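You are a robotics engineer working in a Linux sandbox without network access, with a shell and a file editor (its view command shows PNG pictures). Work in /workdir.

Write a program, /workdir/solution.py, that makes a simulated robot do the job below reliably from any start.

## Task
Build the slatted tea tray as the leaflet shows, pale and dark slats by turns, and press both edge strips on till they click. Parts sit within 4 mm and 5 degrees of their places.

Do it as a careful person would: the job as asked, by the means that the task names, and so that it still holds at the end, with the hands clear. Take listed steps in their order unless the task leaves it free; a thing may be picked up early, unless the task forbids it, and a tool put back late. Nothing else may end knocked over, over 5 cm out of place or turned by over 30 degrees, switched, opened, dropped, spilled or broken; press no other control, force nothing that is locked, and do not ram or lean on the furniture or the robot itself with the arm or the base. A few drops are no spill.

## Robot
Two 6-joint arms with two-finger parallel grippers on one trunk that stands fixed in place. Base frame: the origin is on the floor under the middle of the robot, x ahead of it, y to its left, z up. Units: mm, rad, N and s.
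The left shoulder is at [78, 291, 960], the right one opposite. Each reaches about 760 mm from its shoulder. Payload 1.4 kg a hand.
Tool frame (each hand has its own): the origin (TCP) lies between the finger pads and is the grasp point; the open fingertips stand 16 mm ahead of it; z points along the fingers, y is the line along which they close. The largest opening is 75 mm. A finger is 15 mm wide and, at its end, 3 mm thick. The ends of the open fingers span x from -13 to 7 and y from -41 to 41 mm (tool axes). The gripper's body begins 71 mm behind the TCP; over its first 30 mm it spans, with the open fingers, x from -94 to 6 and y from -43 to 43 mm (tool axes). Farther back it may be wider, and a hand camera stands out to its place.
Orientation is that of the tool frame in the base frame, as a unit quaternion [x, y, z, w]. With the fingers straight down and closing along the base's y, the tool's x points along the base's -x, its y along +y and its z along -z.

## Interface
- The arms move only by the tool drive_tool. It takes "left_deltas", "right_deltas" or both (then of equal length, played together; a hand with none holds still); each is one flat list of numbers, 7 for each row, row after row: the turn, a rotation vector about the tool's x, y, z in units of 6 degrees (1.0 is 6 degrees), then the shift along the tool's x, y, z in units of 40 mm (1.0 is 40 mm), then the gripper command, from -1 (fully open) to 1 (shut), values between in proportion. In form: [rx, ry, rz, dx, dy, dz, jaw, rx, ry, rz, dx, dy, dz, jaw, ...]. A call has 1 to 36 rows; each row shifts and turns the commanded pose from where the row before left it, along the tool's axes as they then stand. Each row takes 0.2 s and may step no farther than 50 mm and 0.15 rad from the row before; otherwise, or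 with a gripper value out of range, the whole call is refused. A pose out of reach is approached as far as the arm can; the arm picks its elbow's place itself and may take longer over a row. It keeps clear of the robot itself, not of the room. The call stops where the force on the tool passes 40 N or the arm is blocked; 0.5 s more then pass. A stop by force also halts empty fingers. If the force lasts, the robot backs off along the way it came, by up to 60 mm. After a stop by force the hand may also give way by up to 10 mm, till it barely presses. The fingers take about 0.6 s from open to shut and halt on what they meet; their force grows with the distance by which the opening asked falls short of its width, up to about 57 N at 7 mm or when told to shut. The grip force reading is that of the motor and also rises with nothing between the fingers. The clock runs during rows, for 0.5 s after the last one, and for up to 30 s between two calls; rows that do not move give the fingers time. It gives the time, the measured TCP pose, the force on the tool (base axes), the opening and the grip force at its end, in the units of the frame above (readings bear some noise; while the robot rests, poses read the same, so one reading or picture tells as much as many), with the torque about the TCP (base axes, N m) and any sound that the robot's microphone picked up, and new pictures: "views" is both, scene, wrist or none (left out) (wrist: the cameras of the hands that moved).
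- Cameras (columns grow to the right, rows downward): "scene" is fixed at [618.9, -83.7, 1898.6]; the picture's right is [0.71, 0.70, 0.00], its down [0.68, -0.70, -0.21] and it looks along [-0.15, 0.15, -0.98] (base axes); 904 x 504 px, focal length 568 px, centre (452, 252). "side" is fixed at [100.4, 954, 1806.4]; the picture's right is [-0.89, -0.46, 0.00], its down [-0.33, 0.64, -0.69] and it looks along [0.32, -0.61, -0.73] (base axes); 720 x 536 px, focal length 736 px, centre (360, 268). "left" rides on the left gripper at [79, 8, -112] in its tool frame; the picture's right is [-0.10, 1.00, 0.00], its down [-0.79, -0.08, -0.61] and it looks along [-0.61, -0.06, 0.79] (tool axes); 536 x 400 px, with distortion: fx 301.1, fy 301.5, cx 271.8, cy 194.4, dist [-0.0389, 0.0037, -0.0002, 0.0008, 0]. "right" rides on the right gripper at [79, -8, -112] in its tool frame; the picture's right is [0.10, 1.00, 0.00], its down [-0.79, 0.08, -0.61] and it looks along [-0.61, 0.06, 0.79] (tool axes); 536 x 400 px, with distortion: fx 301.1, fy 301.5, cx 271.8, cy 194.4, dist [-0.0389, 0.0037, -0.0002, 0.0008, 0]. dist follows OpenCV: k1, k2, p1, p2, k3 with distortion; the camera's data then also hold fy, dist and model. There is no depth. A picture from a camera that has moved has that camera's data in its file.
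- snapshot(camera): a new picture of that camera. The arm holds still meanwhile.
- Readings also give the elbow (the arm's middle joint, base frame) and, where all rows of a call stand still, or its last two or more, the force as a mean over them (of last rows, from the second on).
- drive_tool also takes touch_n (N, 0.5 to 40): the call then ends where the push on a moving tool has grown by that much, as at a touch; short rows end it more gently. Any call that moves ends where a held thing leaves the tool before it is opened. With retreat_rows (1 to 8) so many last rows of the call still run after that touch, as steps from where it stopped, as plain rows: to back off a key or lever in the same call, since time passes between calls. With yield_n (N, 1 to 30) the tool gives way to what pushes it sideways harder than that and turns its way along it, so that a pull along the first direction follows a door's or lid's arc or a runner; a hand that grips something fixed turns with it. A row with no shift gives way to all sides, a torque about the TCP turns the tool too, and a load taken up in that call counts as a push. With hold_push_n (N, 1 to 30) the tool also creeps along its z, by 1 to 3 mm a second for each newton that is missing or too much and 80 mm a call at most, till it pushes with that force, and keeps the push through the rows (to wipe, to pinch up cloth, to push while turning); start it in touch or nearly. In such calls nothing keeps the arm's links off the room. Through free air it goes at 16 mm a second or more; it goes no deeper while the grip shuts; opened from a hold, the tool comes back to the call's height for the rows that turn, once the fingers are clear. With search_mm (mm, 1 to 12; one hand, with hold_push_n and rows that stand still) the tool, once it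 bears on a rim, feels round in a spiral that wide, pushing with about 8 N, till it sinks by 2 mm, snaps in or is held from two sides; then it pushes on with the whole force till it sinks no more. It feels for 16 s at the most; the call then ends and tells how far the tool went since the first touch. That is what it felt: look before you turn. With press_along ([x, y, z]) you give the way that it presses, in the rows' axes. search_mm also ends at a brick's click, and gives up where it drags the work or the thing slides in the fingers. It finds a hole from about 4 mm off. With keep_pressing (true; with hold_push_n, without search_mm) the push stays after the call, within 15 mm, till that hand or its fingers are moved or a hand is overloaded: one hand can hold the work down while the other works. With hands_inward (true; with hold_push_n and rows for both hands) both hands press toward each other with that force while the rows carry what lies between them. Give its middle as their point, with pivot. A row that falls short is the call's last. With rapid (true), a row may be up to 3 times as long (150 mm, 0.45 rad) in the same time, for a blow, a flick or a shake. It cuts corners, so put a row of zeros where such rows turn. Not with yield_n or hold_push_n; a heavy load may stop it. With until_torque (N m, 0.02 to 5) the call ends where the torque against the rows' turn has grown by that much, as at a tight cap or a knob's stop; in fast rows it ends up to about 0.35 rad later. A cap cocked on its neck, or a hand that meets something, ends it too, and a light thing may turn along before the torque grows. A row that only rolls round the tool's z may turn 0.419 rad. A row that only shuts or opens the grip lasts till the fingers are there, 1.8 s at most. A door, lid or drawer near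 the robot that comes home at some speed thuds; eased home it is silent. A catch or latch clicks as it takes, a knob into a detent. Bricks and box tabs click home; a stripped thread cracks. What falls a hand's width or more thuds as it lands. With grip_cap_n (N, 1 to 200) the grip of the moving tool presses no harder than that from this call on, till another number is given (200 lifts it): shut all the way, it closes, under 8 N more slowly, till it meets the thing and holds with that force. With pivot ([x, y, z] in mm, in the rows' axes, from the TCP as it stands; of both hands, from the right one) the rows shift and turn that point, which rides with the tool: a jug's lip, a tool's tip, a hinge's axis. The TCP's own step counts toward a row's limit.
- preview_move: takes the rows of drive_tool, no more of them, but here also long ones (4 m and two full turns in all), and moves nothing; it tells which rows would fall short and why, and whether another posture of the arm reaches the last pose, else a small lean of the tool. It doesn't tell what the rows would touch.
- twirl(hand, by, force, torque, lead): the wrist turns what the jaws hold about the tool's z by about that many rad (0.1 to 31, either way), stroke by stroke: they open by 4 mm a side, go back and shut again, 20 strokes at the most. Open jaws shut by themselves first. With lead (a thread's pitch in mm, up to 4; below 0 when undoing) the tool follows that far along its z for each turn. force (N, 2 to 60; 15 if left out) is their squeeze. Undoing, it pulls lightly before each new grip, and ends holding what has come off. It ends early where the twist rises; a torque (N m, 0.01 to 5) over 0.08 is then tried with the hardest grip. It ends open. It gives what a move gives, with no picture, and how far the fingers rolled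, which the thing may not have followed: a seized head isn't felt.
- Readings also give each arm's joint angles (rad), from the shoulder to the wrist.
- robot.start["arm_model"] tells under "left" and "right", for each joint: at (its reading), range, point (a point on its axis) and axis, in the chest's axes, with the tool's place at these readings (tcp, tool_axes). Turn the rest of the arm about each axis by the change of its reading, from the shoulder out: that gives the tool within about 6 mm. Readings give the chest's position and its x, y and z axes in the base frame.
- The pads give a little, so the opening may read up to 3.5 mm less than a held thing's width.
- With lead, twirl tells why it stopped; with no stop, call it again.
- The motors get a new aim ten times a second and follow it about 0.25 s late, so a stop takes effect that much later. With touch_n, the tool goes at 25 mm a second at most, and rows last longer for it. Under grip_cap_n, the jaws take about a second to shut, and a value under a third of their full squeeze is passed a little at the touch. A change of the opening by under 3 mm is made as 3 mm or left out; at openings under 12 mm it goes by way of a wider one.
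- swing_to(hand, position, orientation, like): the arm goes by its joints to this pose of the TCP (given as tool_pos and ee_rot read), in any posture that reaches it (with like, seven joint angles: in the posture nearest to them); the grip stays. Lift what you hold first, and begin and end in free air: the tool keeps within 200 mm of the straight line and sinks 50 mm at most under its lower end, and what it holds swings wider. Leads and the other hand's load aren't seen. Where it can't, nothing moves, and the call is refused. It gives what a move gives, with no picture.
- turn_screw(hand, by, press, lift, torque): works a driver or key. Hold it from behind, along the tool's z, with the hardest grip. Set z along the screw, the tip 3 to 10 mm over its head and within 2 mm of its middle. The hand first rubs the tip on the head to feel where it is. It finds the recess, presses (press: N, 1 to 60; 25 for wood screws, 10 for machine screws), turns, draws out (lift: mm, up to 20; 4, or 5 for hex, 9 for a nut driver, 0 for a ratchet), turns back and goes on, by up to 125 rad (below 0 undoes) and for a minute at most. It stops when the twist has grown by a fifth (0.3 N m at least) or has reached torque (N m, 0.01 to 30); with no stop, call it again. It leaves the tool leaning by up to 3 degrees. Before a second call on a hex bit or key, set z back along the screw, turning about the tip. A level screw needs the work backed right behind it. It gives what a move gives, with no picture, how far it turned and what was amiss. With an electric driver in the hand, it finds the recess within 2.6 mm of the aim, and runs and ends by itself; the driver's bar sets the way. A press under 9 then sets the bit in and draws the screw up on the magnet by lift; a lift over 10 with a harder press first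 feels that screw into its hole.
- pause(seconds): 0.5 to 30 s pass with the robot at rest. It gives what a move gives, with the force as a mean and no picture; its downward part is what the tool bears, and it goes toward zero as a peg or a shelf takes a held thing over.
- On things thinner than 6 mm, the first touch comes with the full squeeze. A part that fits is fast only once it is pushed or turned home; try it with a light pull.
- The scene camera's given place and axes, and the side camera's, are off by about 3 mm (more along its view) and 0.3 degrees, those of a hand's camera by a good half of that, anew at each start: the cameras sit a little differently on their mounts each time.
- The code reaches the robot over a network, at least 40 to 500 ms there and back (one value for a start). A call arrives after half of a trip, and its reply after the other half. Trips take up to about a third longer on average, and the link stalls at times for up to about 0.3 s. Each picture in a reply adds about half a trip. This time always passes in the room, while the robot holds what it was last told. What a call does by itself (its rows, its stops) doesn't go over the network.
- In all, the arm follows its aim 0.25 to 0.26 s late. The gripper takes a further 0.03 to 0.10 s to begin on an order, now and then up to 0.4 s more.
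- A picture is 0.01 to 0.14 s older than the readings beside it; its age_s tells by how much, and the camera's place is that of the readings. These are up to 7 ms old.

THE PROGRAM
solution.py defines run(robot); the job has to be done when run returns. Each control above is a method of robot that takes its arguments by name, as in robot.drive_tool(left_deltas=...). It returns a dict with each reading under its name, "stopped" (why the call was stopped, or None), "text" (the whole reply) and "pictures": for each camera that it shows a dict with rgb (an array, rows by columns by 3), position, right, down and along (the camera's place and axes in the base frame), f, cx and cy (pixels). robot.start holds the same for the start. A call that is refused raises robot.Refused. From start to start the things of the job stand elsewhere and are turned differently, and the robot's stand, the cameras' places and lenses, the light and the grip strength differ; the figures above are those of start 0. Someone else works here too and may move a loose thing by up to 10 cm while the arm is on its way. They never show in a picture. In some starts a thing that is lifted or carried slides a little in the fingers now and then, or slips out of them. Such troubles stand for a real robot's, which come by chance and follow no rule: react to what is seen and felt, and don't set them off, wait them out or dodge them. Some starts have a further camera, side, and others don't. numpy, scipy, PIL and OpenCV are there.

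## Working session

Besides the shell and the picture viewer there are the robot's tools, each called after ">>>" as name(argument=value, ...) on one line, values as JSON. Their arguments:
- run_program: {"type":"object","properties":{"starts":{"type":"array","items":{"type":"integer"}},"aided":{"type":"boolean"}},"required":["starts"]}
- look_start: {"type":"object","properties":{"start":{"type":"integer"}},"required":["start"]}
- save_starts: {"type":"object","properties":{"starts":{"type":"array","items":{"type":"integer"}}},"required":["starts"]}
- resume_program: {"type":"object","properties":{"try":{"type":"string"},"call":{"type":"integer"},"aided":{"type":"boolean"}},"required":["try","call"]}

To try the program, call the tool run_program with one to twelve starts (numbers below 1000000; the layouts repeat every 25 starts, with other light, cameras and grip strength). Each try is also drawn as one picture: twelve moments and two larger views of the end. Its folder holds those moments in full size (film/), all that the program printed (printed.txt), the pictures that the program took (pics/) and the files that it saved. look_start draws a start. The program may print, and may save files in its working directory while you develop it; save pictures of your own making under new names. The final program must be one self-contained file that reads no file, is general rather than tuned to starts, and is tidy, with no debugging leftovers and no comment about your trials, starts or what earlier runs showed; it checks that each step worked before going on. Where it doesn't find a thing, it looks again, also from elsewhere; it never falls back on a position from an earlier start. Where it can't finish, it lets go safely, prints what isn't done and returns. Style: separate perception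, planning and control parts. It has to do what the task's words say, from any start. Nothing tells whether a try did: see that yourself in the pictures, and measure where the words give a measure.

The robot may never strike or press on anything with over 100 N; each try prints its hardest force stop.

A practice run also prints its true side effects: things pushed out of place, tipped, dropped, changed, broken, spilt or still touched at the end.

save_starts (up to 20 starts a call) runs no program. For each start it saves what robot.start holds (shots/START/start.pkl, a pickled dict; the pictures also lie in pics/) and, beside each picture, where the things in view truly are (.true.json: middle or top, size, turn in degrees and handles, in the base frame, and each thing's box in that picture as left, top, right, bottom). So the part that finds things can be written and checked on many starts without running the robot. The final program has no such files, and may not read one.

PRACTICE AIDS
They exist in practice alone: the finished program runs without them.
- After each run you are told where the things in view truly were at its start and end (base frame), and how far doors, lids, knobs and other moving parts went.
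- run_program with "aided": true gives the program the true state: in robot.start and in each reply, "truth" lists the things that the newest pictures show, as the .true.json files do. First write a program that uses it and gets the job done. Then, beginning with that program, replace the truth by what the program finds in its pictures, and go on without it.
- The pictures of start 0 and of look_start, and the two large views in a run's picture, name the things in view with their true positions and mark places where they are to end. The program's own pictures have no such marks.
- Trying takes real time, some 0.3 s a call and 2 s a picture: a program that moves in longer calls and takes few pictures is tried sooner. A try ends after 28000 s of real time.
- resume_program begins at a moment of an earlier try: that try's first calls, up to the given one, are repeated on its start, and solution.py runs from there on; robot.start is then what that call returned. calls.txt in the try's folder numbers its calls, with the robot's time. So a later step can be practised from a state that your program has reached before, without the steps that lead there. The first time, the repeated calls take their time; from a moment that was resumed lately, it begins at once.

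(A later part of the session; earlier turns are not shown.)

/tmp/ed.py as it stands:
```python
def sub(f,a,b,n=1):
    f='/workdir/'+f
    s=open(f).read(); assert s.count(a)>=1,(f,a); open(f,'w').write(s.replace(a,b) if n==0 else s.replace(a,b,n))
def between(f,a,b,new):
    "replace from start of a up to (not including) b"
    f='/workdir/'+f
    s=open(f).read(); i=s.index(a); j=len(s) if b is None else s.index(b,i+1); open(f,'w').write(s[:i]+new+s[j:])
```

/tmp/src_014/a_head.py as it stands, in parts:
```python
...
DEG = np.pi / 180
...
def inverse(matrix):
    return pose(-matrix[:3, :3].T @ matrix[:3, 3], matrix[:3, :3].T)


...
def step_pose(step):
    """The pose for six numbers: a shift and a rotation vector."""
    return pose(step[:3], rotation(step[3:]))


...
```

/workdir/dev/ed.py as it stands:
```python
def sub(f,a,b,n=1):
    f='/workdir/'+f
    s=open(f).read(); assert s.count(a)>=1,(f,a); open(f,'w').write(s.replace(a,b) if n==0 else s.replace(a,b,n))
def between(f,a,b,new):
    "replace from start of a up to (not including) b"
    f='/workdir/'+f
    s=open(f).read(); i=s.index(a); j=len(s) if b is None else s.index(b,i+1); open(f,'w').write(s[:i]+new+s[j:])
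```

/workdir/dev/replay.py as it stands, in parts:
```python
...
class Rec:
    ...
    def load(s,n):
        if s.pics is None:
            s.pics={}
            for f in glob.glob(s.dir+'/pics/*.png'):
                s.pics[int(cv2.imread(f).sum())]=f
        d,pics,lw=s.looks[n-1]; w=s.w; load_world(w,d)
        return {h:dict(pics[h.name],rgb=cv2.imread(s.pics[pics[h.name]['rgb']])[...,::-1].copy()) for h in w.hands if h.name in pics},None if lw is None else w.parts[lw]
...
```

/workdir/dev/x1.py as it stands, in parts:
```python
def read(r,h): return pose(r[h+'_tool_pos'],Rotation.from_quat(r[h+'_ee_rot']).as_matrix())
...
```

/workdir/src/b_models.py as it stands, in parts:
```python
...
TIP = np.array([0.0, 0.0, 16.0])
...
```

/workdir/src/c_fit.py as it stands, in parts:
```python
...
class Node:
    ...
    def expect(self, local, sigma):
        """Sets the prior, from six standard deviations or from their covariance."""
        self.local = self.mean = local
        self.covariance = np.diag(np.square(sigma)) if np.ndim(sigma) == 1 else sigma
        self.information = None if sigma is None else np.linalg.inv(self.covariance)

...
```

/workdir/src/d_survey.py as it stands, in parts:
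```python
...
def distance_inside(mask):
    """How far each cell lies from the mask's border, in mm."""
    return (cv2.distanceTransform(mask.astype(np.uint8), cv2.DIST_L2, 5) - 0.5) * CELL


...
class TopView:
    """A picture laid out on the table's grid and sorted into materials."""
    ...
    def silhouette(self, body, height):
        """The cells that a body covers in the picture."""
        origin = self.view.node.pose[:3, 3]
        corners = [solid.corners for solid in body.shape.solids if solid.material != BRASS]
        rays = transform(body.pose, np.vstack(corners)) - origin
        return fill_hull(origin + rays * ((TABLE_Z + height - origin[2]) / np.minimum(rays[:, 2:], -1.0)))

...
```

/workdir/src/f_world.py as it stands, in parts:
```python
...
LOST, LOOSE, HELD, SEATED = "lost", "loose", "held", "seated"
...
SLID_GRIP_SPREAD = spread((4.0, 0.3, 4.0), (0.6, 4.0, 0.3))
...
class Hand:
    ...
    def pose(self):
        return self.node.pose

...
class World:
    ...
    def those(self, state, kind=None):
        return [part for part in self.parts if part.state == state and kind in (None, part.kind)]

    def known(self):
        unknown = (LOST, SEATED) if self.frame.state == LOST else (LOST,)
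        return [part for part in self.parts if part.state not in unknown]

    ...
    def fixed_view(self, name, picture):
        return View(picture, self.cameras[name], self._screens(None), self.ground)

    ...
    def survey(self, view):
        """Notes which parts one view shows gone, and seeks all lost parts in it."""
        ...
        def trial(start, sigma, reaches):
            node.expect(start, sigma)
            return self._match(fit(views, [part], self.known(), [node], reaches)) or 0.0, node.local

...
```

View /tmp/m.jpg

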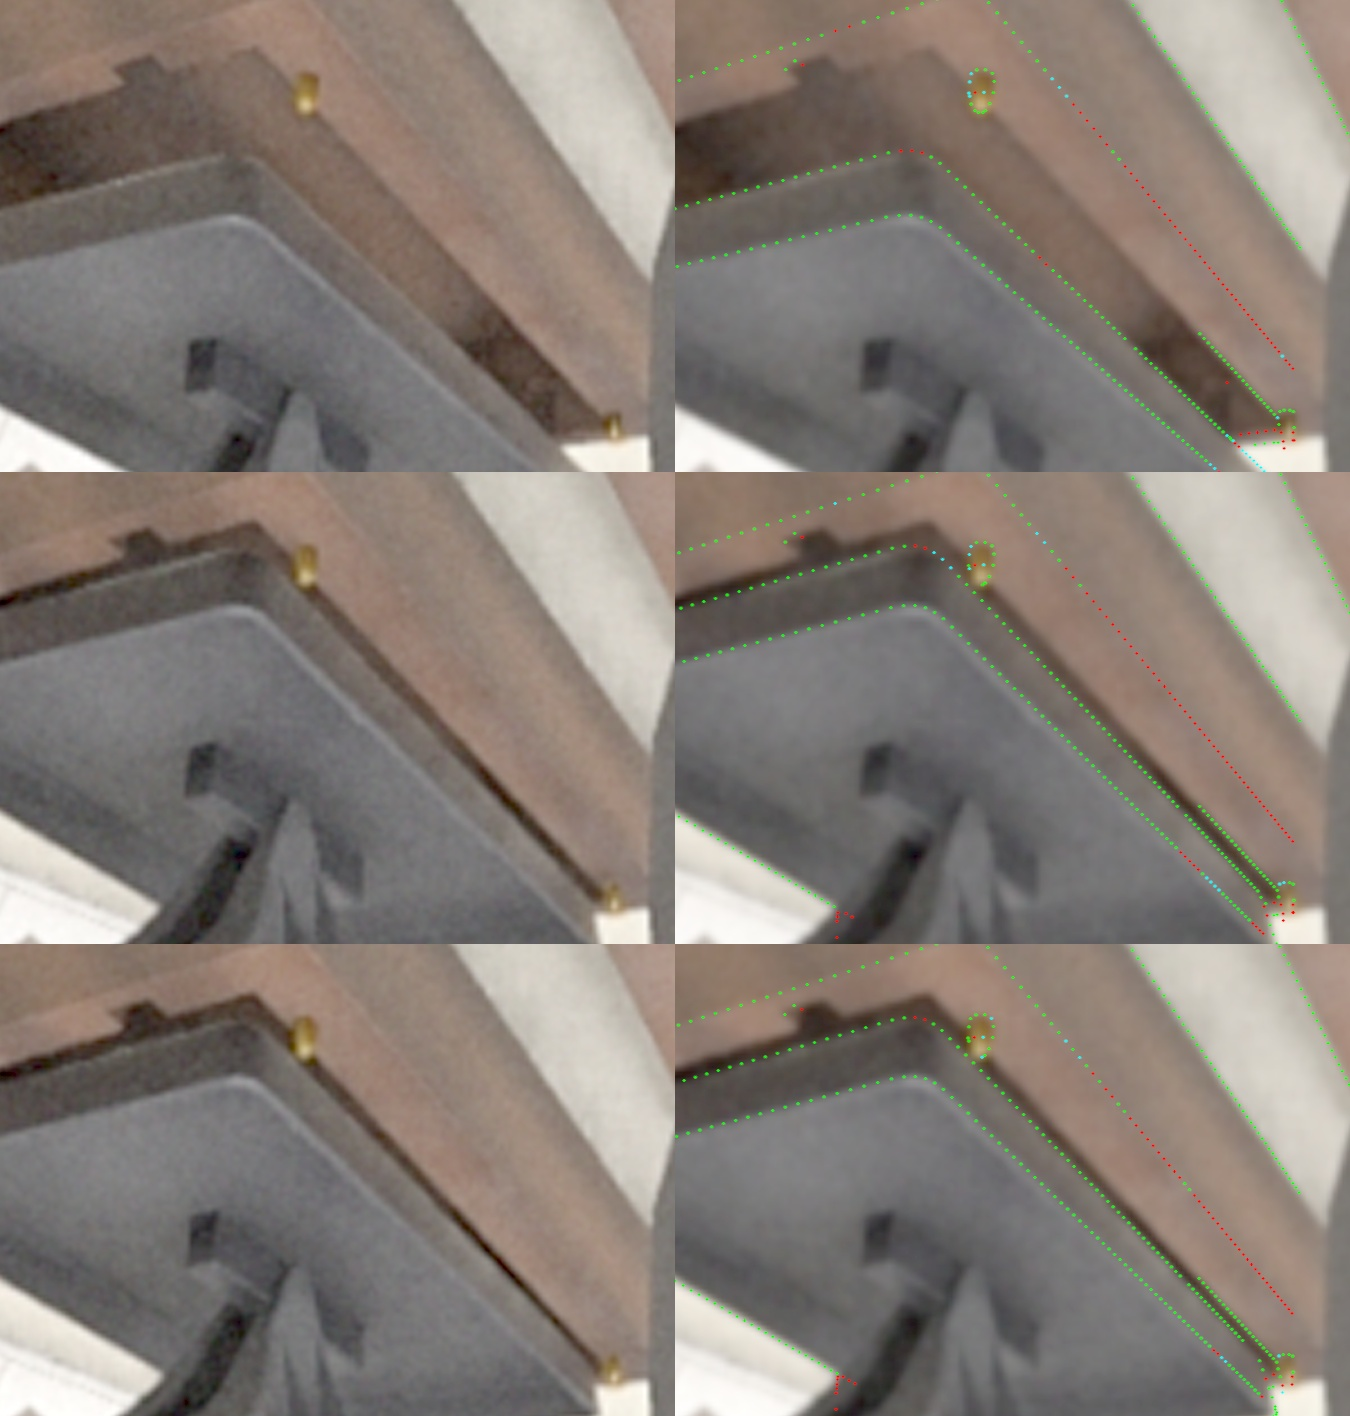

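```bash
cd /workdir && cat > /tmp/e3.py <<'E'
import sys; sys.path.insert(0,'/workdir/dev')
from ed import *
f='src/f_world.py'
between(f,"        trials = [trial(grip, SLID","            node.expect(slid",'''        pads, trials = pose(TIP * 0.7), []
        for turn, out in itertools.product(sorted(range(-28, 29, 4), key=abs), (0, 6)) if match < 0.7 else ():
            start = pads @ step_pose(np.array([0, 0, out, 0, turn * DEG, 0])) @ inverse(pads) @ grip
            trials.append(trial(start, SLID_GRIP_SPREAD, ((12, 8), (5, 2))))
        best, slid = max(trials, key=lambda each: each[0], default=(0.0, None))
        if best > max(match + 0.15, self.GOOD_MATCH):
''')
E
python3 /tmp/e3.py && dev/b && cat > /tmp/t.py <<'E'
exec(open('/workdir/dev/replay.py').read().split("if __name__")[0])
# survey check on the 25 saved starts
import json
for s in range(25):
    st=pickle.load(open('/workdir/shots/%d/start.pkl'%s,'rb')); w=World(st); t=time.time()
    import io,contextlib
    with contextlib.redirect_stdout(io.StringIO()):
        for name in w.cameras: w.survey(w.fixed_view(name,st['pictures'][name]))
    n=len(w.those(LOST)); top=TopView(w.fixed_view('scene',st['pictures']['scene']))
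    print(s,list(w.cameras),'lost',[p.kind.name for p in w.those(LOST)],'bare',np.array([distance_inside(top.silhouette(p,0.)&top.bare).max() for p in w.known()]).round(0),'%.1f'%(time.time()-t))
E
python3 /tmp/t.py 2>&1 | cut -c1-200
```

```text
2246 lines
0 ['scene', 'side'] lost [] bare [2. 2. 2. 2. 2. 2. 2. 2. 2. 2. 2. 2. 2.] 5.3
1 ['scene', 'side'] lost ['drip pan', 'bearer', 'bearer'] bare [2. 2. 2. 2. 2. 2. 2. 2. 2. 2.] 9.0
2 ['scene', 'side'] lost ['bearer', 'bearer'] bare [2. 2. 2. 2. 2. 2. 2. 2. 2. 2. 2.] 6.9
3 ['scene', 'side'] lost ['drip pan', 'bearer', 'bearer'] bare [2. 2. 2. 2. 3. 2. 2. 2. 2. 2.] 8.8
4 ['scene', 'side'] lost ['bearer', 'bearer'] bare [2. 2. 2. 2. 2. 2. 2. 2. 2. 2. 2.] 7.1
5 ['scene', 'side'] lost ['frame', 'bearer', 'bearer'] bare [2. 2. 2. 2. 2. 2. 2. 2. 2. 2.] 8.3
6 ['scene', 'side'] lost ['drip pan', 'bearer', 'bearer'] bare [2. 2. 2. 2. 2. 2. 2. 2. 2. 2.] 8.3
7 ['scene', 'side'] lost ['frame', 'edge strip'] bare [7. 3. 4. 4. 2. 2. 2. 2. 2. 2. 2.] 8.6
8 ['scene', 'side'] lost [] bare [2. 2. 2. 2. 2. 2. 2. 2. 2. 2. 2. 2. 2.] 5.9
9 ['scene', 'side'] lost ['pale slat', 'pale slat'] bare [2. 2. 2. 2. 2. 2. 2. 2. 2. 2. 2.] 6.3
10 ['scene', 'side'] lost ['frame', 'drip pan', 'edge strip', 'bearer', 'bearer'] bare [2. 2. 2. 2. 2. 2. 2. 2.] 9.1
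11 ['scene', 'side'] lost ['bearer'] bare [2. 2. 2. 2. 2. 2. 2. 2. 2. 2. 2. 2.] 6.7
12 ['scene', 'side'] lost ['drip pan', 'bearer', 'bearer'] bare [2. 2. 2. 2. 2. 2. 2. 2. 2. 2.] 7.6
13 ['scene', 'side'] lost ['bearer', 'bearer'] bare [2. 2. 2. 2. 2. 2. 2. 2. 2. 2. 2.] 6.9
14 ['scene', 'side'] lost ['pale slat'] bare [2. 2. 2. 2. 2. 2. 2. 2. 8. 2. 2. 2.] 5.4
15 ['scene', 'side'] lost ['pale slat'] bare [2. 2. 2. 2. 2. 2. 2. 2. 2. 2. 2. 2.] 6.3
16 ['scene', 'side'] lost ['frame', 'bearer', 'bearer', 'pale slat', 'dark slat'] bare [2. 2. 2. 2. 2. 2. 2. 2.] 8.9
17 ['scene', 'side'] lost ['pale slat', 'pale slat', 'pale slat'] bare [ 2.  2.  2. 16.  2.  2.  2.  2.  2.  2.] 6.5
18 ['scene', 'side'] lost ['bearer', 'bearer'] bare [2. 2. 2. 2. 2. 2. 2. 2. 2. 2. 2.] 6.6
19 ['scene', 'side'] lost ['bearer', 'bearer'] bare [2. 2. 2. 2. 2. 2. 2. 2. 2. 2. 2.] 9.6
20 ['scene', 'side'] lost [] bare [2. 2. 2. 2. 2. 2. 2. 2. 2. 2. 2. 2. 2.] 5.1
21 ['scene', 'side'] lost [] bare [2. 2. 2. 2. 2. 2. 2. 2. 2. 2. 2. 2. 2.] 6.4
22 ['scene', 'side'] lost ['drip pan', 'edge strip', 'bearer', 'pale slat'] bare [2. 2. 3. 2. 2. 2. 2. 2. 2.] 9.6
23 ['scene', 'side'] lost ['bearer', 'bearer'] bare [2. 2. 2. 2. 2. 2. 2. 2. 2. 2. 2.] 7.4
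24 ['scene', 'side'] lost ['frame', 'edge strip', 'edge strip', 'bearer'] bare [2. 2. 2. 2. 2. 2. 2. 2. 2.] 8.5
```

>>> run_program(starts=[2,3,8,5,12,20])

```text
start 2: the program ran to its end; ended at 1367 s after 774 calls; force stops 0; side effects: none; picture: runs/017_start2/film.png
truly, at the start (base frame, mm): tea tray frame middle [573.0, 84.0, 775.0], turned -91.0 degrees; drip pan middle [450.0, 453.0, 751.0], turned -3.0 degrees; notched bearer middle [480.0, 325.0, 750.0], turned 2.0 degrees; notched bearer middle [516.0, 283.0, 750.0], turned -1.0 degrees; pale slat middle [349.0, -180.0, 746.0], turned -77.0 degrees; dark slat middle [551.0, -177.0, 746.0], turned -92.0 degrees; pale slat middle [407.0, -188.0, 746.0], turned -89.0 degrees; dark slat middle [601.0, -172.0, 746.0], turned -97.0 degrees; pale slat middle [458.0, -255.0, 746.0], turned 83.0 degrees; dark slat middle [759.0, -190.0, 746.0], turned 59.0 degrees; pale slat middle [507.0, -180.0, 746.0], turned -91.0 degrees; edge strip middle [333.0, 128.0, 746.0], turned 91.0 degrees; edge strip middle [430.0, 57.0, 746.0], turned -95.0 degrees
truly, at the end (base frame, mm): tea tray frame middle [466.0, 80.0, 775.0], turned -89.0 degrees; drip pan middle [466.0, 81.0, 763.0], turned -90.0 degrees; notched bearer middle [426.0, 79.0, 786.0], turned -89.0 degrees; notched bearer middle [507.0, 80.0, 786.0], turned -90.0 degrees; pale slat middle [466.0, 43.0, 794.0], turned -179.0 degrees; dark slat middle [466.0, 5.0, 794.0], turned -179.0 degrees; pale slat middle [467.0, -31.0, 794.0], turned -179.0 degrees; dark slat middle [465.0, 80.0, 794.0], turned -179.0 degrees; pale slat middle [466.0, 117.0, 794.0], turned 1.0 degrees; dark slat middle [464.0, 154.0, 794.0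], turned 0.0 degrees; pale slat middle [466.0, 191.0, 794.0], turned -179.0 degrees; edge strip middle [543.0, 81.0, 808.0], turned 91.0 degrees; edge strip middle [390.0, 79.0, 807.0], turned -89.0 degrees; short upright middle [457.0, 580.0, 790.0], turned -90.0 degrees; short upright middle [457.0, 640.0, 790.0], turned -90.0 degrees; short upright middle [457.0, 700.0, 790.0], turned -90.0 degrees
Setback: left arm: the bearer slipped out
Setback: the pale slat is not where it was
Setback: the edge strip is not where it was
Setback: the edge strip did not click
Setback: the edge strip did not click
Setback: the edge strip did not click
Setback: the edge strip did not click
END cpu 168 wall 1463 12 seated 1 clicked

start 3: the program ran to its end; ended at 1217 s after 659 calls; force stops 1, the hardest at 40 N; side effects: none; picture: runs/017_start3/film.png
truly, at the start (base frame, mm): tea tray frame middle [585.0, 88.0, 775.0], turned -83.0 degrees; drip pan middle [473.0, 448.0, 751.0], turned 5.0 degrees; notched bearer middle [528.0, 334.0, 750.0], turned 1.0 degrees; notched bearer middle [515.0, 292.0, 750.0], turned 1.0 degrees; pale slat middle [346.0, -136.0, 746.0], turned -87.0 degrees; dark slat middle [550.0, -176.0, 746.0], turned -92.0 degrees; pale slat middle [394.0, -209.0, 746.0], turned -87.0 degrees; dark slat middle [600.0, -166.0, 746.0], turned -89.0 degrees; pale slat middle [456.0, -182.0, 746.0], turned -93.0 degrees; dark slat middle [732.0, -159.0, 746.0], turned 70.0 degrees; pale slat middle [507.0, -180.0, 746.0], turned -91.0 degrees; edge strip middle [334.0, 115.0, 746.0], turned -89.0 degrees; edge strip middle [434.0, 106.0, 746.0], turned -94.0 degrees; short upright middle [457.0, 580.0, 790.0], turned -90.0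 degrees
truly, at the end (base frame, mm): tea tray frame middle [453.0, 87.0, 775.0], turned -90.0 degrees; drip pan middle [455.0, 86.0, 763.0], turned -90.0 degrees; notched bearer middle [493.0, 86.0, 786.0], turned -90.0 degrees; notched bearer middle [412.0, 87.0, 786.0], turned -90.0 degrees; pale slat middle [452.0, 124.0, 794.0], turned 0.0 degrees; dark slat middle [452.0, 13.0, 794.0], turned 180.0 degrees; pale slat middle [451.0, -24.0, 794.0], turned 179.0 degrees; dark slat middle [452.0, 87.0, 794.0], turned 179.0 degrees; pale slat middle [451.0, 49.0, 794.0], turned 179.0 degrees; dark slat middle [452.0, 161.0, 794.0], turned -1.0 degrees; pale slat middle [452.0, 198.0, 794.0], turned 180.0 degrees; edge strip middle [529.0, 87.0, 807.0], turned -90.0 degrees; edge strip middle [377.0, 88.0, 807.0], turned -90.0 degrees; short upright middle [457.0, 580.0, 790.0], turned -90.0 degrees; short upright middle [457.0, 640.0, 790.0], turned -90.0 degrees; short upright middle [457.0, 700.0, 790.0], turned -90.0 degrees
Setback: right arm: stopped in row 2 (right hand): the force on the tool passed its limit at 40 N (the readings are from after the stop); the commanded pose is now the measured one
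Setback: the edge strip did not click
Setback: the edge strip did not click
Setback: the edge strip did not click
END cpu 133 wall 1221 12 seated 2 clicked

start 8: the program ran to its end; ended at 1227 s after 653 calls; force stops 0; side effects: none; picture: runs/017_start8/film.png
truly, at the start (base frame, mm): tea tray frame middle [564.0, 32.0, 775.0], turned -102.0 degrees; drip pan middle [549.0, 410.0, 751.0], turned -2.0 degrees; notched bearer middle [465.0, 301.0, 750.0], turned -6.0 degrees; notched bearer middle [484.0, 233.0, 750.0], turned -2.0 degrees; pale slat middle [337.0, -197.0, 746.0], turned -91.0 degrees; dark slat middle [563.0, -244.0, 746.0], turned -89.0 degrees; pale slat middle [404.0, -196.0, 746.0], turned -95.0 degrees; dark slat middle [611.0, -239.0, 746.0], turned -88.0 degrees; pale slat middle [455.0, -242.0, 746.0], turned -92.0 degrees; dark slat middle [712.0, -255.0, 746.0], turned 13.0 degrees; pale slat middle [502.0, -221.0, 746.0], turned -91.0 degrees; edge strip middle [360.0, 44.0, 746.0], turned -90.0 degrees; edge strip middle [411.0, 45.0, 746.0], turned -90.0 degrees
truly, at the end (base frame, mm): tea tray frame middle [454.0, 33.0, 775.0], turned -89.0 degrees; drip pan middle [455.0, 33.0, 763.0], turned -89.0 degrees; notched bearer middle [494.0, 34.0, 786.0], turned -89.0 degrees; notched bearer middle [414.0, 32.0, 786.0], turned -89.0 degrees; pale slat middle [454.0, -4.0, 794.0], turned -179.0 degrees; dark slat middle [455.0, -41.0, 794.0], turned 1.0 degrees; pale slat middle [455.0, -78.0, 794.0], turned -179.0 degrees; dark slat middle [453.0, 33.0, 794.0], turned -179.0 degrees; pale slat middle [452.0, 70.0, 794.0], turned -179.0 degrees; dark slat middle [452.0, 107.0, 794.0], turned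 0.0 degrees; pale slat middle [451.0, 144.0, 794.0], turned -179.0 degrees; edge strip middle [530.0, 35.0, 808.0], turned -89.0 degrees; edge strip middle [378.0, 32.0, 807.0], turned -89.0 degrees; short upright middle [457.0, 530.0, 790.0], turned -90.0 degrees; short upright middle [457.0, 590.0, 790.0], turned -90.0 degrees; short upright middle [457.0, 650.0, 790.0], turned -90.0 degrees
Setback: the edge strip did not click
Setback: the frame is not where it was
Setback: the edge strip did not click
Setback: the frame is not where it was
Setback: the frame is not where it was
Setback: the edge strip did not click
Setback: the frame is not where it was
END cpu 132 wall 1293 12 seated 1 clicked

start 5: the program ran to its end; ended at 1275 s after 645 calls; force stops 1, the hardest at 40 N; side effects: none; picture: runs/017_start5/film.png
truly, at the start (base frame, mm): tea tray frame middle [578.0, 133.0, 775.0], turned -91.0 degrees; drip pan middle [495.0, 497.0, 751.0], turned -4.0 degrees; notched bearer middle [541.0, 377.0, 750.0], turned 3.0 degrees; notched bearer middle [493.0, 337.0, 750.0], turned -1.0 degrees; pale slat middle [352.0, -155.0, 746.0], turned -94.0 degrees; dark slat middle [555.0, -150.0, 746.0], turned -92.0 degrees; pale slat middle [408.0, -135.0, 746.0], turned -94.0 degrees; dark slat middle [604.0, -156.0, 746.0], turned -89.0 degrees; pale slat middle [452.0, -137.0, 746.0], turned -91.0 degrees; dark slat middle [768.0, -133.0, 746.0], turned 100.0 degrees; pale slat middle [507.0, -143.0, 746.0], turned -86.0 degrees; edge strip middle [343.0, 157.0, 746.0], turned -90.0 degrees; edge strip middle [423.0, 156.0, 746.0], turned -90.0 degrees
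truly, at the end (base frame, mm): tea tray frame middle [462.0, 131.0, 775.0], turned -90.0 degrees; drip pan middle [464.0, 132.0, 763.0], turned -90.0 degrees; notched bearer middle [422.0, 132.0, 786.0], turned -90.0 degrees; notched bearer middle [503.0, 131.0, 786.0], turned -90.0 degrees; pale slat middle [461.0, 94.0, 794.0], turned -1.0 degrees; dark slat middle [460.0, 57.0, 794.0], turned 179.0 degrees; pale slat middle [461.0, 20.0, 794.0], turned 180.0 degrees; dark slat middle [461.0, 131.0, 794.0], turned 180.0 degrees; pale slat middle [461.0, 168.0, 794.0], turned -1.0 degrees; dark slat middle [461.0, 205.0, 794.0], turned 180.0 degrees; pale slat middle [462.0, 242.0, 794.0], turned 179.0 degrees; edge strip middle [316.0, 133.0, 746.0], turned -90.0 degrees; edge strip middle [538.0, 131.0, 808.0], turned -90.0 degrees; short upright middle [457.0, 630.0, 790.0], turned -90.0 degrees; short upright middle [457.0, 690.0, 790.0], turned -90.0 degrees; short upright middle [457.0, 750.0, 790.0], turned -90.0 degrees
Setback: left arm: the drip pan slipped out
Setback: right arm: stopped in row 13 (right hand): the force on the tool passed its limit at 40 N (the readings are from after the stop); the commanded pose is now the measured one
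Setback: the frame is not where it was
Setback: the frame is not where it was
Setback: the frame is not where it was
Setback: the frame is not where it was
Setback: the frame is not where it was
END cpu 141 wall 1210 11 seated 0 clicked

start 12: the program ran to its end; ended at 1090 s after 569 calls; force stops 0; side effects: none; picture: runs/017_start12/film.png
truly, at the start (base frame, mm): tea tray frame middle [566.0, 27.0, 775.0], turned -97.0 degrees; drip pan middle [570.0, 399.0, 751.0], turned 6.0 degrees; notched bearer middle [502.0, 282.0, 750.0], turned -4.0 degrees; notched bearer middle [548.0, 222.0, 750.0], turned 2.0 degrees; pale slat middle [354.0, -260.0, 746.0], turned -90.0 degrees; dark slat middle [563.0, -234.0, 746.0], turned -91.0 degrees; pale slat middle [402.0, -227.0, 746.0], turned -97.0 degrees; dark slat middle [607.0, -221.0, 746.0], turned -90.0 degrees; pale slat middle [457.0, -234.0, 746.0], turned -90.0 degrees; dark slat middle [691.0, -222.0, 746.0], turned -67.0 degrees; pale slat middle [510.0, -238.0, 746.0], turned -91.0 degrees; edge strip middle [346.0, 62.0, 746.0], turned -84.0 degrees; edge strip middle [417.0, 16.0, 746.0], turned -89.0 degrees
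truly, at the end (base frame, mm): tea tray frame middle [451.0, 18.0, 775.0], turned -91.0 degrees; drip pan middle [452.0, 17.0, 763.0], turned -91.0 degrees; notched bearer middle [491.0, 18.0, 786.0], turned -91.0 degrees; notched bearer middle [411.0, 19.0, 786.0], turned -91.0 degrees; pale slat middle [450.0, -19.0, 794.0], turned -1.0 degrees; dark slat middle [450.0, 19.0, 794.0], turned 180.0 degrees; pale slat middle [451.0, 55.0, 794.0], turned 179.0 degrees; dark slat middle [449.0, -55.0, 794.0], turned -1.0 degrees; pale slat middle [448.0, -92.0, 794.0], turned -1.0 degrees; dark slat middle [451.0, 93.0, 794.0], turned -1.0 degrees; pale slat middle [452.0, 129.0, 794.0], turned 0.0 degrees; edge strip middle [312.0, 25.0, 746.0], turned -90.0 degrees; edge strip middle [304.0, 24.0, 758.0], turned -88.0 degrees; short upright middle [457.0, 530.0, 790.0], turned -90.0 degrees; short upright middle [457.0, 590.0, 790.0], turned -90.0 degrees; short upright middle [457.0, 650.0, 790.0], turned -90.0 degrees
Setback: the frame is not where it was
Setback: left arm: the drip pan slipped out
Setback: right arm: the edge strip slipped out
Setback: the frame is not to be seen
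Setback: the frame is not to be seen
Setback: the frame is not to be seen
Setback: the frame is not to be seen
END cpu 135 wall 1058 10 seated 0 clicked

start 20: the program ran to its end; ended at 7 s after 1 calls; force stops 0; side effects: none; picture: runs/017_start20/film.png
truly, at the start (base frame, mm): tea tray frame middle [643.0, 108.0, 775.0], turned -93.0 degrees; drip pan middle [544.0, 447.0, 751.0], turned 3.0 degrees; notched bearer middle [506.0, 338.0, 750.0], turned 0.0 degrees; notched bearer middle [513.0, 294.0, 750.0], turned -4.0 degrees; pale slat middle [383.0, -209.0, 746.0], turned -93.0 degrees; dark slat middle [579.0, -210.0, 746.0], turned -106.0 degrees; pale slat middle [462.0, -214.0, 746.0], turned -88.0 degrees; dark slat middle [688.0, -171.0, 746.0], turned -96.0 degrees; pale slat middle [507.0, -184.0, 746.0], turned -90.0 degrees; dark slat middle [770.0, -226.0, 746.0], turned 93.0 degrees; pale slat middle [563.0, -85.0, 746.0], turned 2.0 degrees; edge strip middle [389.0, 73.0, 746.0], turned -88.0 degrees; edge strip middle [463.0, 95.0, 746.0], turned -89.0 degrees
truly, at the end (base frame, mm): tea tray frame middle [643.0, 108.0, 775.0], turned -93.0 degrees; drip pan middle [544.0, 447.0, 751.0], turned 3.0 degrees; notched bearer middle [506.0, 338.0, 750.0], turned 0.0 degrees; notched bearer middle [513.0, 294.0, 750.0], turned -4.0 degrees; pale slat middle [383.0, -209.0, 746.0], turned -93.0 degrees; dark slat middle [579.0, -210.0, 746.0], turned -106.0 degrees; pale slat middle [462.0, -214.0, 746.0], turned -88.0 degrees; dark slat middle [688.0, -171.0, 746.0], turned -96.0 degrees; pale slat middle [507.0, -184.0, 746.0], turned -90.0 degrees; dark slat middle [770.0, -226.0, 746.0], turned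 93.0 degrees; pale slat middle [563.0, -85.0, 746.0], turned 2.0 degrees; edge strip middle [389.0, 73.0, 746.0], turned -88.0 degrees; edge strip middle [463.0, 95.0, 746.0], turned -89.0 degrees; short upright middle [507.0, 580.0, 790.0], turned -90.0 degrees; short upright middle [507.0, 640.0, 790.0], turned -90.0 degrees
EXC Mishap('the right arm cannot reach')
END cpu 0 wall 4 0 seated 0 clicked
```

```bash
cd /workdir && python3 dev/summ.py 017 | grep -v "^L[0-9]* \(survey\|look_round\)" | sed -E 's/ off0 / /; s/ plNone//' | cut -c1-190
```

```text
== 017_start12
L20 strip(350 66|-84) left p10 ->(318 30|-90) | 27s c12 in0 w0 lk7-10 
L39 strip(421 20|-89) right p10 ->(317 29 752|89) | 38s c14 in0 w0 lk11-14 
L60 pull_frame (454 29|90) | 17s c2 in0 w0 lk15-15  !the frame is not where it was
L65 recover | 11s c5 in0 w0 lk 
L73 pull_frame (451 21|90) | 26s c9 in0 w0 lk16-17 
L85 pan(576 402|5) left p15 ->(456 24 752|-91) pl0 | 19s c8 in0 w0 lk18-19  !left arm: the drip pan slipped out
L97 recover | 15s c6 in0 w0 lk 
L106 pan(573 399|4) left p15 ->(456 24 752|-91) pl0 | 44s c19 in1 w0 lk20-25  seat[1.4 0.2 -3. 1.4 -0.1 -1.]
L134 bearer(553 225|1) left p10 ->(415 23 775|-91) pl1 | 41s c20 in1 w0 lk26-31 
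L164 bearer(506 285|-4) left off18 p15 ->(495 21 775|-91) pl0 | 42s c20 in1 w0 lk32-37 
L194 pale slat(355 -256|-90) right p10 ->(454 -14 788|-1) pl1 | 54s c26 in1 w1 lk38-44 
L232 pale slat(459 -231|-90) right p10 ->(453 -89 788|-1) pl0 | 49s c23 in1 w2 lk45-50 
L267 pale slat(404 -224|82) right p20 ->(455 59 788|-1) pl2 | 46s c18 in1 w0 lk51-56 
L295 pale slat(513 -235|-91) right p15 ->(346 -212|105) | 35s c14 in0 w0 lk57-60 
L316 pale slat(346 -212|105) left p30 ->(457 133 788|-1) pl3 | 59s c23 in1 w0 lk61-66 
L349 dark slat(566 -231|-91) right p20 ->(455 22 788|-1) pl1 | 49s c20 in1 w0 lk67-72 
L379 hook dark slat(611 -218 739|-89) | 47s c8 in0 w0 lk73-74 
L395 dark slat(524 -224|-81) right p10 ->(454 -52 788|-0) pl0 | 51s c22 in1 w0 lk75-80 
L427 hook dark slat(695 -220 739|-66) | 48s c8 in0 w0 lk81-82 
L443 dark slat(577 -251|-59) right off13 p25 ->(456 95 788|-1) pl2 | 45s c18 in1 w0 lk83-88 
L471 strip(317 31 752|90) right p10 ->(379 23 800|88) pl1 | 19s c6 in0 w0 lk89-90  !right arm: the edge strip slipped out
L481 recover | 68s c14 in0 w0 lk91-96  FAILED91 FAILED92 FAILED93 FAILED94 FAILED95 FAILED96
L506 recover | 55s c12 in0 w0 lk97-102  FAILED97 FAILED98 FAILED99 FAILED100 FAILED101 FAILED102
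L529 recover | 55s c12 in0 w0 lk103-108  FAILED103 FAILED104 FAILED105 FAILED106 FAILED107 FAILED108
L552 recover | 56s c12 in0 w0 lk109-114  FAILED109 FAILED110 FAILED111 FAILED112 FAILED113 FAILED114
== 017_start2
L20 strip(334 127|-89) left p10 ->(316 84|-90) | 27s c12 in0 w0 lk7-10 
L39 strip(431 56|85) left p10 ->(314 83 752|-90) | 23s c12 in0 w0 lk11-14  SLID [1. 1 -3] [-0 0 -0] 0s
L59 pull_frame (451 82|90) | 20s c9 in0 w0 lk15-16 
L71 pan(451 453|-3) left p10 ->(468 78 752|-89) pl0 | 46s c20 in1 w0 lk17-22  seat[1.3 -1. -3.5 1.3 -1.7 -0.7]
L100 bearer(481 324|2) left p10 ->(427 79 775|-89) pl1 | 20s c9 in0 w0 lk23-24  !left arm: the bearer slipped out
L114 recover | 16s c6 in0 w0 lk 
L123 bearer(482 324|2) left p10 ->(428 78 775|-89) pl1 | 60s c27 in1 w1 lk25-31 
L162 bearer(518 282|-1) left p15 ->(508 80 775|-89) pl0 | 54s c26 in1 w2 lk32-38 
L201 pale slat(408 -189|-89) right p10 ->(468 -31 788|0) pl0 | 46s c22 in1 w1 lk39-44 
L234 pale slat(348 -180|-77) right p20 ->(468 42 788|0) pl1 | 10s c2 in0 w0 lk45-46  !the pale slat is not where it was
L240 recover | 20s c6 in0 w0 lk 
L249 pale slat(400 -175|107) right p20 ->(467 43 788|0) pl1 | 59s c21 in1 w2 lk47-52 
L282 pale slat(459 -257|83) right off13 p30 ->(467 116 788|0) pl2 | 50s c19 in1 w1 lk53-58 
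L312 pale slat(508 -181 739|-91) right p15 ->(400 -122|-15) | 35s c13 in0 w0 lk59-62 
L332 pale slat(400 -121|-14) left p20 ->(467 191 788|0) pl3 | 56s c21 in1 w0 lk63-68 
L363 dark slat(553 -178|-92) right p15 ->(468 6 788|0) pl0 | 139s c58 in3 w9 lk69-79  SLID [-1 0 0] [-0 6 -0] 2s
L448 dark slat(603 -174 739|83) right p47 ->(400 -122|-15) | 37s c16 in0 w0 lk80-83 
L471 dark slat(398 -120|-14) left p20 ->(468 79 788|0) pl1 | 62s c23 in1 w2 lk84-89 
L506 hook dark slat(761 -192|58) | 47s c12 in0 w0 lk90-91 
L526 dark slat(692 -183|56) right off34 p47 ->(400 -122|-15) | 36s c17 in0 w0 lk92-95 
L550 dark slat(402 -119|-14) left p20 ->(467 153 788|0) pl2 | 67s c25 in1 w1 lk96-101 
L586 strip(313 84 752|-90) left off-30 p10 ->(392 78 800|-89) pl1 | 15s c2 in0 w0 lk102-102  !the edge strip is not where it was
L591 recover | 75s c13 in0 w0 lk103-108 
L621 strip(313 84 752|-90) left off-30 p10 ->(393 79 800|-89) pl1 | 44s c16 in1 w0 lk109-114 
L646 press_strip strip(392 79 802|-89) | 23s c13 in0 w0 lk115-115  SNAP
L661 strip(315 83|-90) left p30 ->(544 80 801|-89) pl0 | 40s c17 in1 w1 lk116-121 
L689 press_strip strip(544 80 802|-89) | 28s c17 in0 w0 lk122-122  !the edge strip did not click
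L709 recover | 17s c6 in0 w0 lk 
L718 press_strip strip(544 80 802|-89) | 29s c17 in0 w0 lk123-123  !the edge strip did not click
L738 recover | 10s c5 in0 w0 lk 
L746 press_strip strip(544 80 802|-89) | 30s c17 in0 w0 lk124-124  !the edge strip did not click
L766 recover | 10s c5 in0 w0 lk 
L774 press_strip strip(545 80 802|-89) | 37s c19 in0 w0 lk125-125  seat[0.1 1.2 2.1 0.1 1. 1.6] !the edge strip did not click
== 017_start20
== 017_start3
L20 strip(335 123|-89) left p10 ->(316 106|-90) | 32s c15 in0 w0 lk7-10 
L42 strip(436 113|85) left p10 ->(316 105 752|-90) | 28s c14 in0 w0 lk11-14 
L63 pull_frame (451 100|-90) | 22s c10 in0 w0 lk15-16 
L76 pan(475 456|4) left p10 ->(454 94 752|-90) pl0 | 51s c19 in1 w0 lk17-22  seat[2.8 1.4 -3. 2.8 1.1 -1.]
L104 bearer(516 299|1) left p10 ->(414 96 775|-90) pl0 | 50s c22 in1 w0 lk23-28 
L136 bearer(530 342|1) left p10 ->(494 95 775|-90) pl1 | 47s c20 in1 w0 lk29-34 
L166 pale slat(346 -128|-87) left p15 ->(454 132 788|-0) pl1 | 59s c22 in1 w0 lk35-40 
L198 pale slat(394 -201|-87) right p10 ->(454 -15 788|-0) pl3 | 50s c19 in1 w1 lk41-46 
L228 pale slat(457 -175|87) right p15 ->(454 58 788|-0) pl2 | 59s c22 in1 w2 lk47-52 
L262 pale slat(509 -173|-90) right p15 ->(400 -104|-15) | 41s c15 in0 w0 lk53-56 
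L284 pale slat(401 -104|-14) left p15 ->(455 206 788|-0) pl0 | 61s c20 in1 w0 lk57-62 
L314 dark slat(552 -169|-91) right p10 ->(454 21 788|-0) pl2 | 49s c18 in1 w0 lk63-68 
L342 hook dark slat(603 -159 739|-88) | 44s c9 in0 w0 lk69-70 
L359 dark slat(512 -173|-81) right p25 ->(454 95 788|-0) pl1 | 56s c17 in1 w0 lk71-76 
L386 hook dark slat(736 -151 739|70) | 24s c2 in0 w0 lk77-78  !right arm: stopped in row 2 (right hand): the force o
L395 recover | 18s c6 in0 w0 lk 
L404 hook dark slat(737 -151 739|70) | 41s c9 in0 w0 lk79-80 
L421 dark slat(666 -142|65) right off17 p47 ->(382 -104|-15) | 39s c16 in0 w0 lk81-84 
L444 dark slat(381 -103|-14) left p10 ->(455 169 788|-0) pl0 | 69s c24 in1 w0 lk85-90 
L478 strip(318 103 752|-90) left off-30 p5 ->(379 96 800|-90) pl0 | 60s c19 in1 w0 lk91-96 
L506 press_strip strip(379 96 802|-90) | 22s c11 in0 w0 lk97-97  SNAP
L519 strip(316 106|-90) left off-30 p15 ->(531 95 800|-90) pl1 | 44s c20 in1 w0 lk98-103 
L549 press_strip strip(531 94 802|-90) | 29s c16 in0 w0 lk104-104  !the edge strip did not click
L568 recover | 18s c6 in0 w0 lk 
L577 press_strip strip(532 94 802|-90) | 31s c17 in0 w0 lk105-105  !the edge strip did not click
L597 recover | 11s c5 in0 w0 lk 
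L605 press_strip strip(532 94 802|-90) | 31s c17 in0 w0 lk106-106  !the edge strip did not click
L625 recover | 11s c5 in0 w0 lk 
L633 press_strip strip(532 94 802|-90) | 39s c18 in0 w0 lk107-107  SNAP
== 017_start5
L20 strip(337 160|89) left p10 ->(310 136|-90) | 33s c16 in0 w0 lk7-10 
L43 strip(418 159|-89) left p10 ->(311 135 752|-90) | 25s c12 in0 w0 lk11-14 
L62 pull_frame (445 135|90) | 21s c9 in0 w0 lk15-16 
L74 pan(490 500|-3) left p10 ->(457 133 752|-90) pl0 | 25s c8 in0 w0 lk17-18  !left arm: the drip pan slipped out
L86 recover | 16s c6 in0 w0 lk 
L95 pan(486 497|-2) left p10 ->(457 133 752|-90) pl0 | 51s c20 in1 w0 lk19-24  seat[1.3 1.3 -2.6 1.3 1.1 -1.1]
L124 bearer(536 380|2) left p10 ->(417 135 775|-90) pl1 | 45s c19 in1 w0 lk25-30 
L153 bearer(488 340|-0) left p10 ->(497 134 775|-90) pl0 | 67s c29 in1 w3 lk31-36 
L195 pale slat(402 -132|85) right p10 ->(456 24 788|-0) pl0 | 53s c23 in1 w1 lk37-42 
L229 pale slat(344 -152|85) left off7 p15 ->(457 97 788|-0) pl1 | 61s c20 in1 w0 lk43-48 
L259 pale slat(447 -134|-90) left off7 p30 ->(457 171 788|-0) pl2 | 72s c24 in1 w2 lk49-54 
L295 pale slat(502 -140 739|-85) right p15 ->(400 -68|0) | 39s c17 in0 w0 lk55-58 
L319 pale slat(400 -67|-0) left p10 ->(457 246 788|-0) pl3 | 60s c20 in1 w0 lk59-64 
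L349 dark slat(551 -148|-91) right off7 p15 ->(457 60 788|-0) pl0 | 59s c23 in1 w1 lk65-70 
L383 dark slat(600 -154|-88) right off-17 p43 ->(400 -68|0) | 44s c19 in0 w0 lk71-74 
L409 dark slat(400 -67|-0) left p10 ->(458 135 788|-0) pl1 | 62s c21 in1 w0 lk75-80 
L440 hook dark slat(764 -131 739|-79) | 42s c11 in0 w0 lk81-82 
L459 hook dark slat(763 -130|-79) | 36s c9 in0 w0 lk83-84 
L476 hook dark slat(754 -131|-80) | 35s c8 in0 w0 lk85-86 
L492 hook dark slat(642 -155|-79) | 19s c2 in0 w0 lk87-88  !right arm: stopped in row 13 (right hand): the force 
L501 recover | 11s c5 in0 w0 lk 
L509 hook dark slat(645 -155|-80) | 35s c8 in0 w0 lk89-90 
L525 dark slat(528 -177|-82) right p15 ->(400 -68|0) | 36s c15 in0 w0 lk91-94 
L547 dark slat(399 -67|0) left p10 ->(457 209 788|-0) pl2 | 68s c22 in1 w0 lk95-100 
L579 strip(311 133 752|-90) left off-30 p15 ->(533 134 800|-90) pl0 | 69s c23 in1 w1 lk101-106 
L612 press_strip strip(534 134 802|-90) | 8s c1 in0 w0 lk107-107  !the frame is not where it was
L616 recover | 19s c6 in0 w0 lk 
L625 press_strip strip(534 133 802|-90) | 10s c1 in0 w0 lk108-108  !the frame is not where it was
L629 recover | 12s c5 in0 w0 lk 
L637 press_strip strip(534 133 802|-90) | 10s c1 in0 w0 lk109-109  !the frame is not where it was
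L641 recover | 11s c5 in0 w0 lk 
L649 press_strip strip(534 133 802|-90) | 10s c1 in0 w0 lk110-110  !the frame is not where it was
L653 recover | 11s c5 in0 w0 lk 
L661 press_strip strip(534 133 802|-90) | 18s c2 in0 w0 lk111-111  !the frame is not where it was
== 017_start8
L20 strip(363 44|-90) left p10 ->(316 32|-90) | 35s c15 in0 w0 lk7-10 
L42 strip(414 44|89) left p10 ->(314 30 752|-90) | 29s c13 in0 w0 lk11-14 
L62 pull_frame (448 31|90) | 22s c9 in0 w0 lk15-16 
L74 pan(553 408|-1) left p10 ->(457 32 752|-89) pl0 | 58s c23 in1 w1 lk17-22  seat[1.4 0.2 -2.8 1.4 0.7 -0.5]
L107 bearer(487 232|-2) left p10 ->(417 33 775|-89) pl1 | 57s c22 in1 w2 lk23-28 
L141 bearer(468 300|-6) left p15 ->(497 34 775|-89) pl0 | 67s c29 in1 w1 lk29-36 
L183 pale slat(338 -197|-90) right p10 ->(457 -3 788|0) pl1 | 49s c19 in1 w0 lk37-42 
L212 pale slat(406 -197|84) right p10 ->(458 -78 788|0) pl0 | 55s c21 in1 w1 lk43-48 
L244 pale slat(458 -244 739|-91) right p20 ->(456 70 788|0) pl2 | 64s c22 in1 w2 lk49-54 
L278 pale slat(505 -222|-90) right off20 p30 ->(455 143 788|0) pl3 | 70s c23 in1 w2 lk55-60 
L313 dark slat(567 -246|-89) right p10 ->(458 -41 788|0) pl0 | 67s c25 in1 w2 lk61-66 
L350 hook dark slat(614 -241 739|-87) | 45s c9 in0 w0 lk67-68 
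L367 dark slat(522 -245|-93) right p15 ->(457 33 788|0) pl1 | 67s c24 in1 w1 lk69-74 
L402 dark slat(716 -257|12) right off17 p38 ->(400 -176|-15) | 34s c14 in0 w0 lk75-78 
L423 dark slat(400 -175|-15) left p30 ->(456 107 788|0) pl2 | 62s c22 in1 w0 lk79-84 
L455 strip(314 28 752|-90) left off-30 p10 ->(381 32 800|-89) pl1 | 56s c16 in1 w0 lk85-90 
L480 press_strip strip(381 32 802|-89) | 28s c14 in0 w0 lk91-91  SNAP
L496 strip(315 30|-90) left p30 ->(533 35 800|-89) pl0 | 50s c19 in1 w1 lk92-97 
L526 press_strip strip(533 34 802|-88) | 34s c17 in0 w0 lk98-98  seat[0.1 -0.6 2.1 0.1 0.7 1.5] !the edge strip did not click
L546 recover | 18s c6 in0 w0 lk 
L555 press_strip strip(533 35 802|-88) | 8s c1 in0 w0 lk99-99  seat[0.1 -0.3 2.5 0.1 0.6 1.5] !the frame is not where it was
L559 recover | 13s c5 in0 w0 lk 
L567 press_strip strip(538 32 802|-89) | 36s c17 in0 w0 lk100-100  seat[0.3 -0.1 2.7 0.3 0.7 1.5] !the edge strip did not click
L587 recover | 11s c5 in0 w0 lk 
L595 press_strip strip(534 33 802|-89) | 8s c1 in0 w0 lk101-101  seat[0.2 -0.1 2.9 0.2 0.6 1.5] !the frame is not where it was
L599 recover | 12s c5 in0 w0 lk 
L607 press_strip strip(542 29 802|-89) | 10s c1 in0 w0 lk102-102  FAILED102 seat[0.2 -0.1 2.9 0.2 0.6 1.5] !the frame is not where it was
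L611 recover | 12s c5 in0 w0 lk 
L619 press_strip strip(544 27 802|-89) | 39s c20 in0 w0 lk103-103  seat[0.2 -0.1 2.9 0.2 0.6 1.5] !the edge strip did not click
L642 recover | 11s c5 in0 w0 lk 
L650 press_strip strip(542 32 802|-88) | 17s c2 in0 w0 lk104-104  FAILED104 seat[0.2 -0.1 2.9 0.2 0.6 1.5] !the frame is not where it was
```

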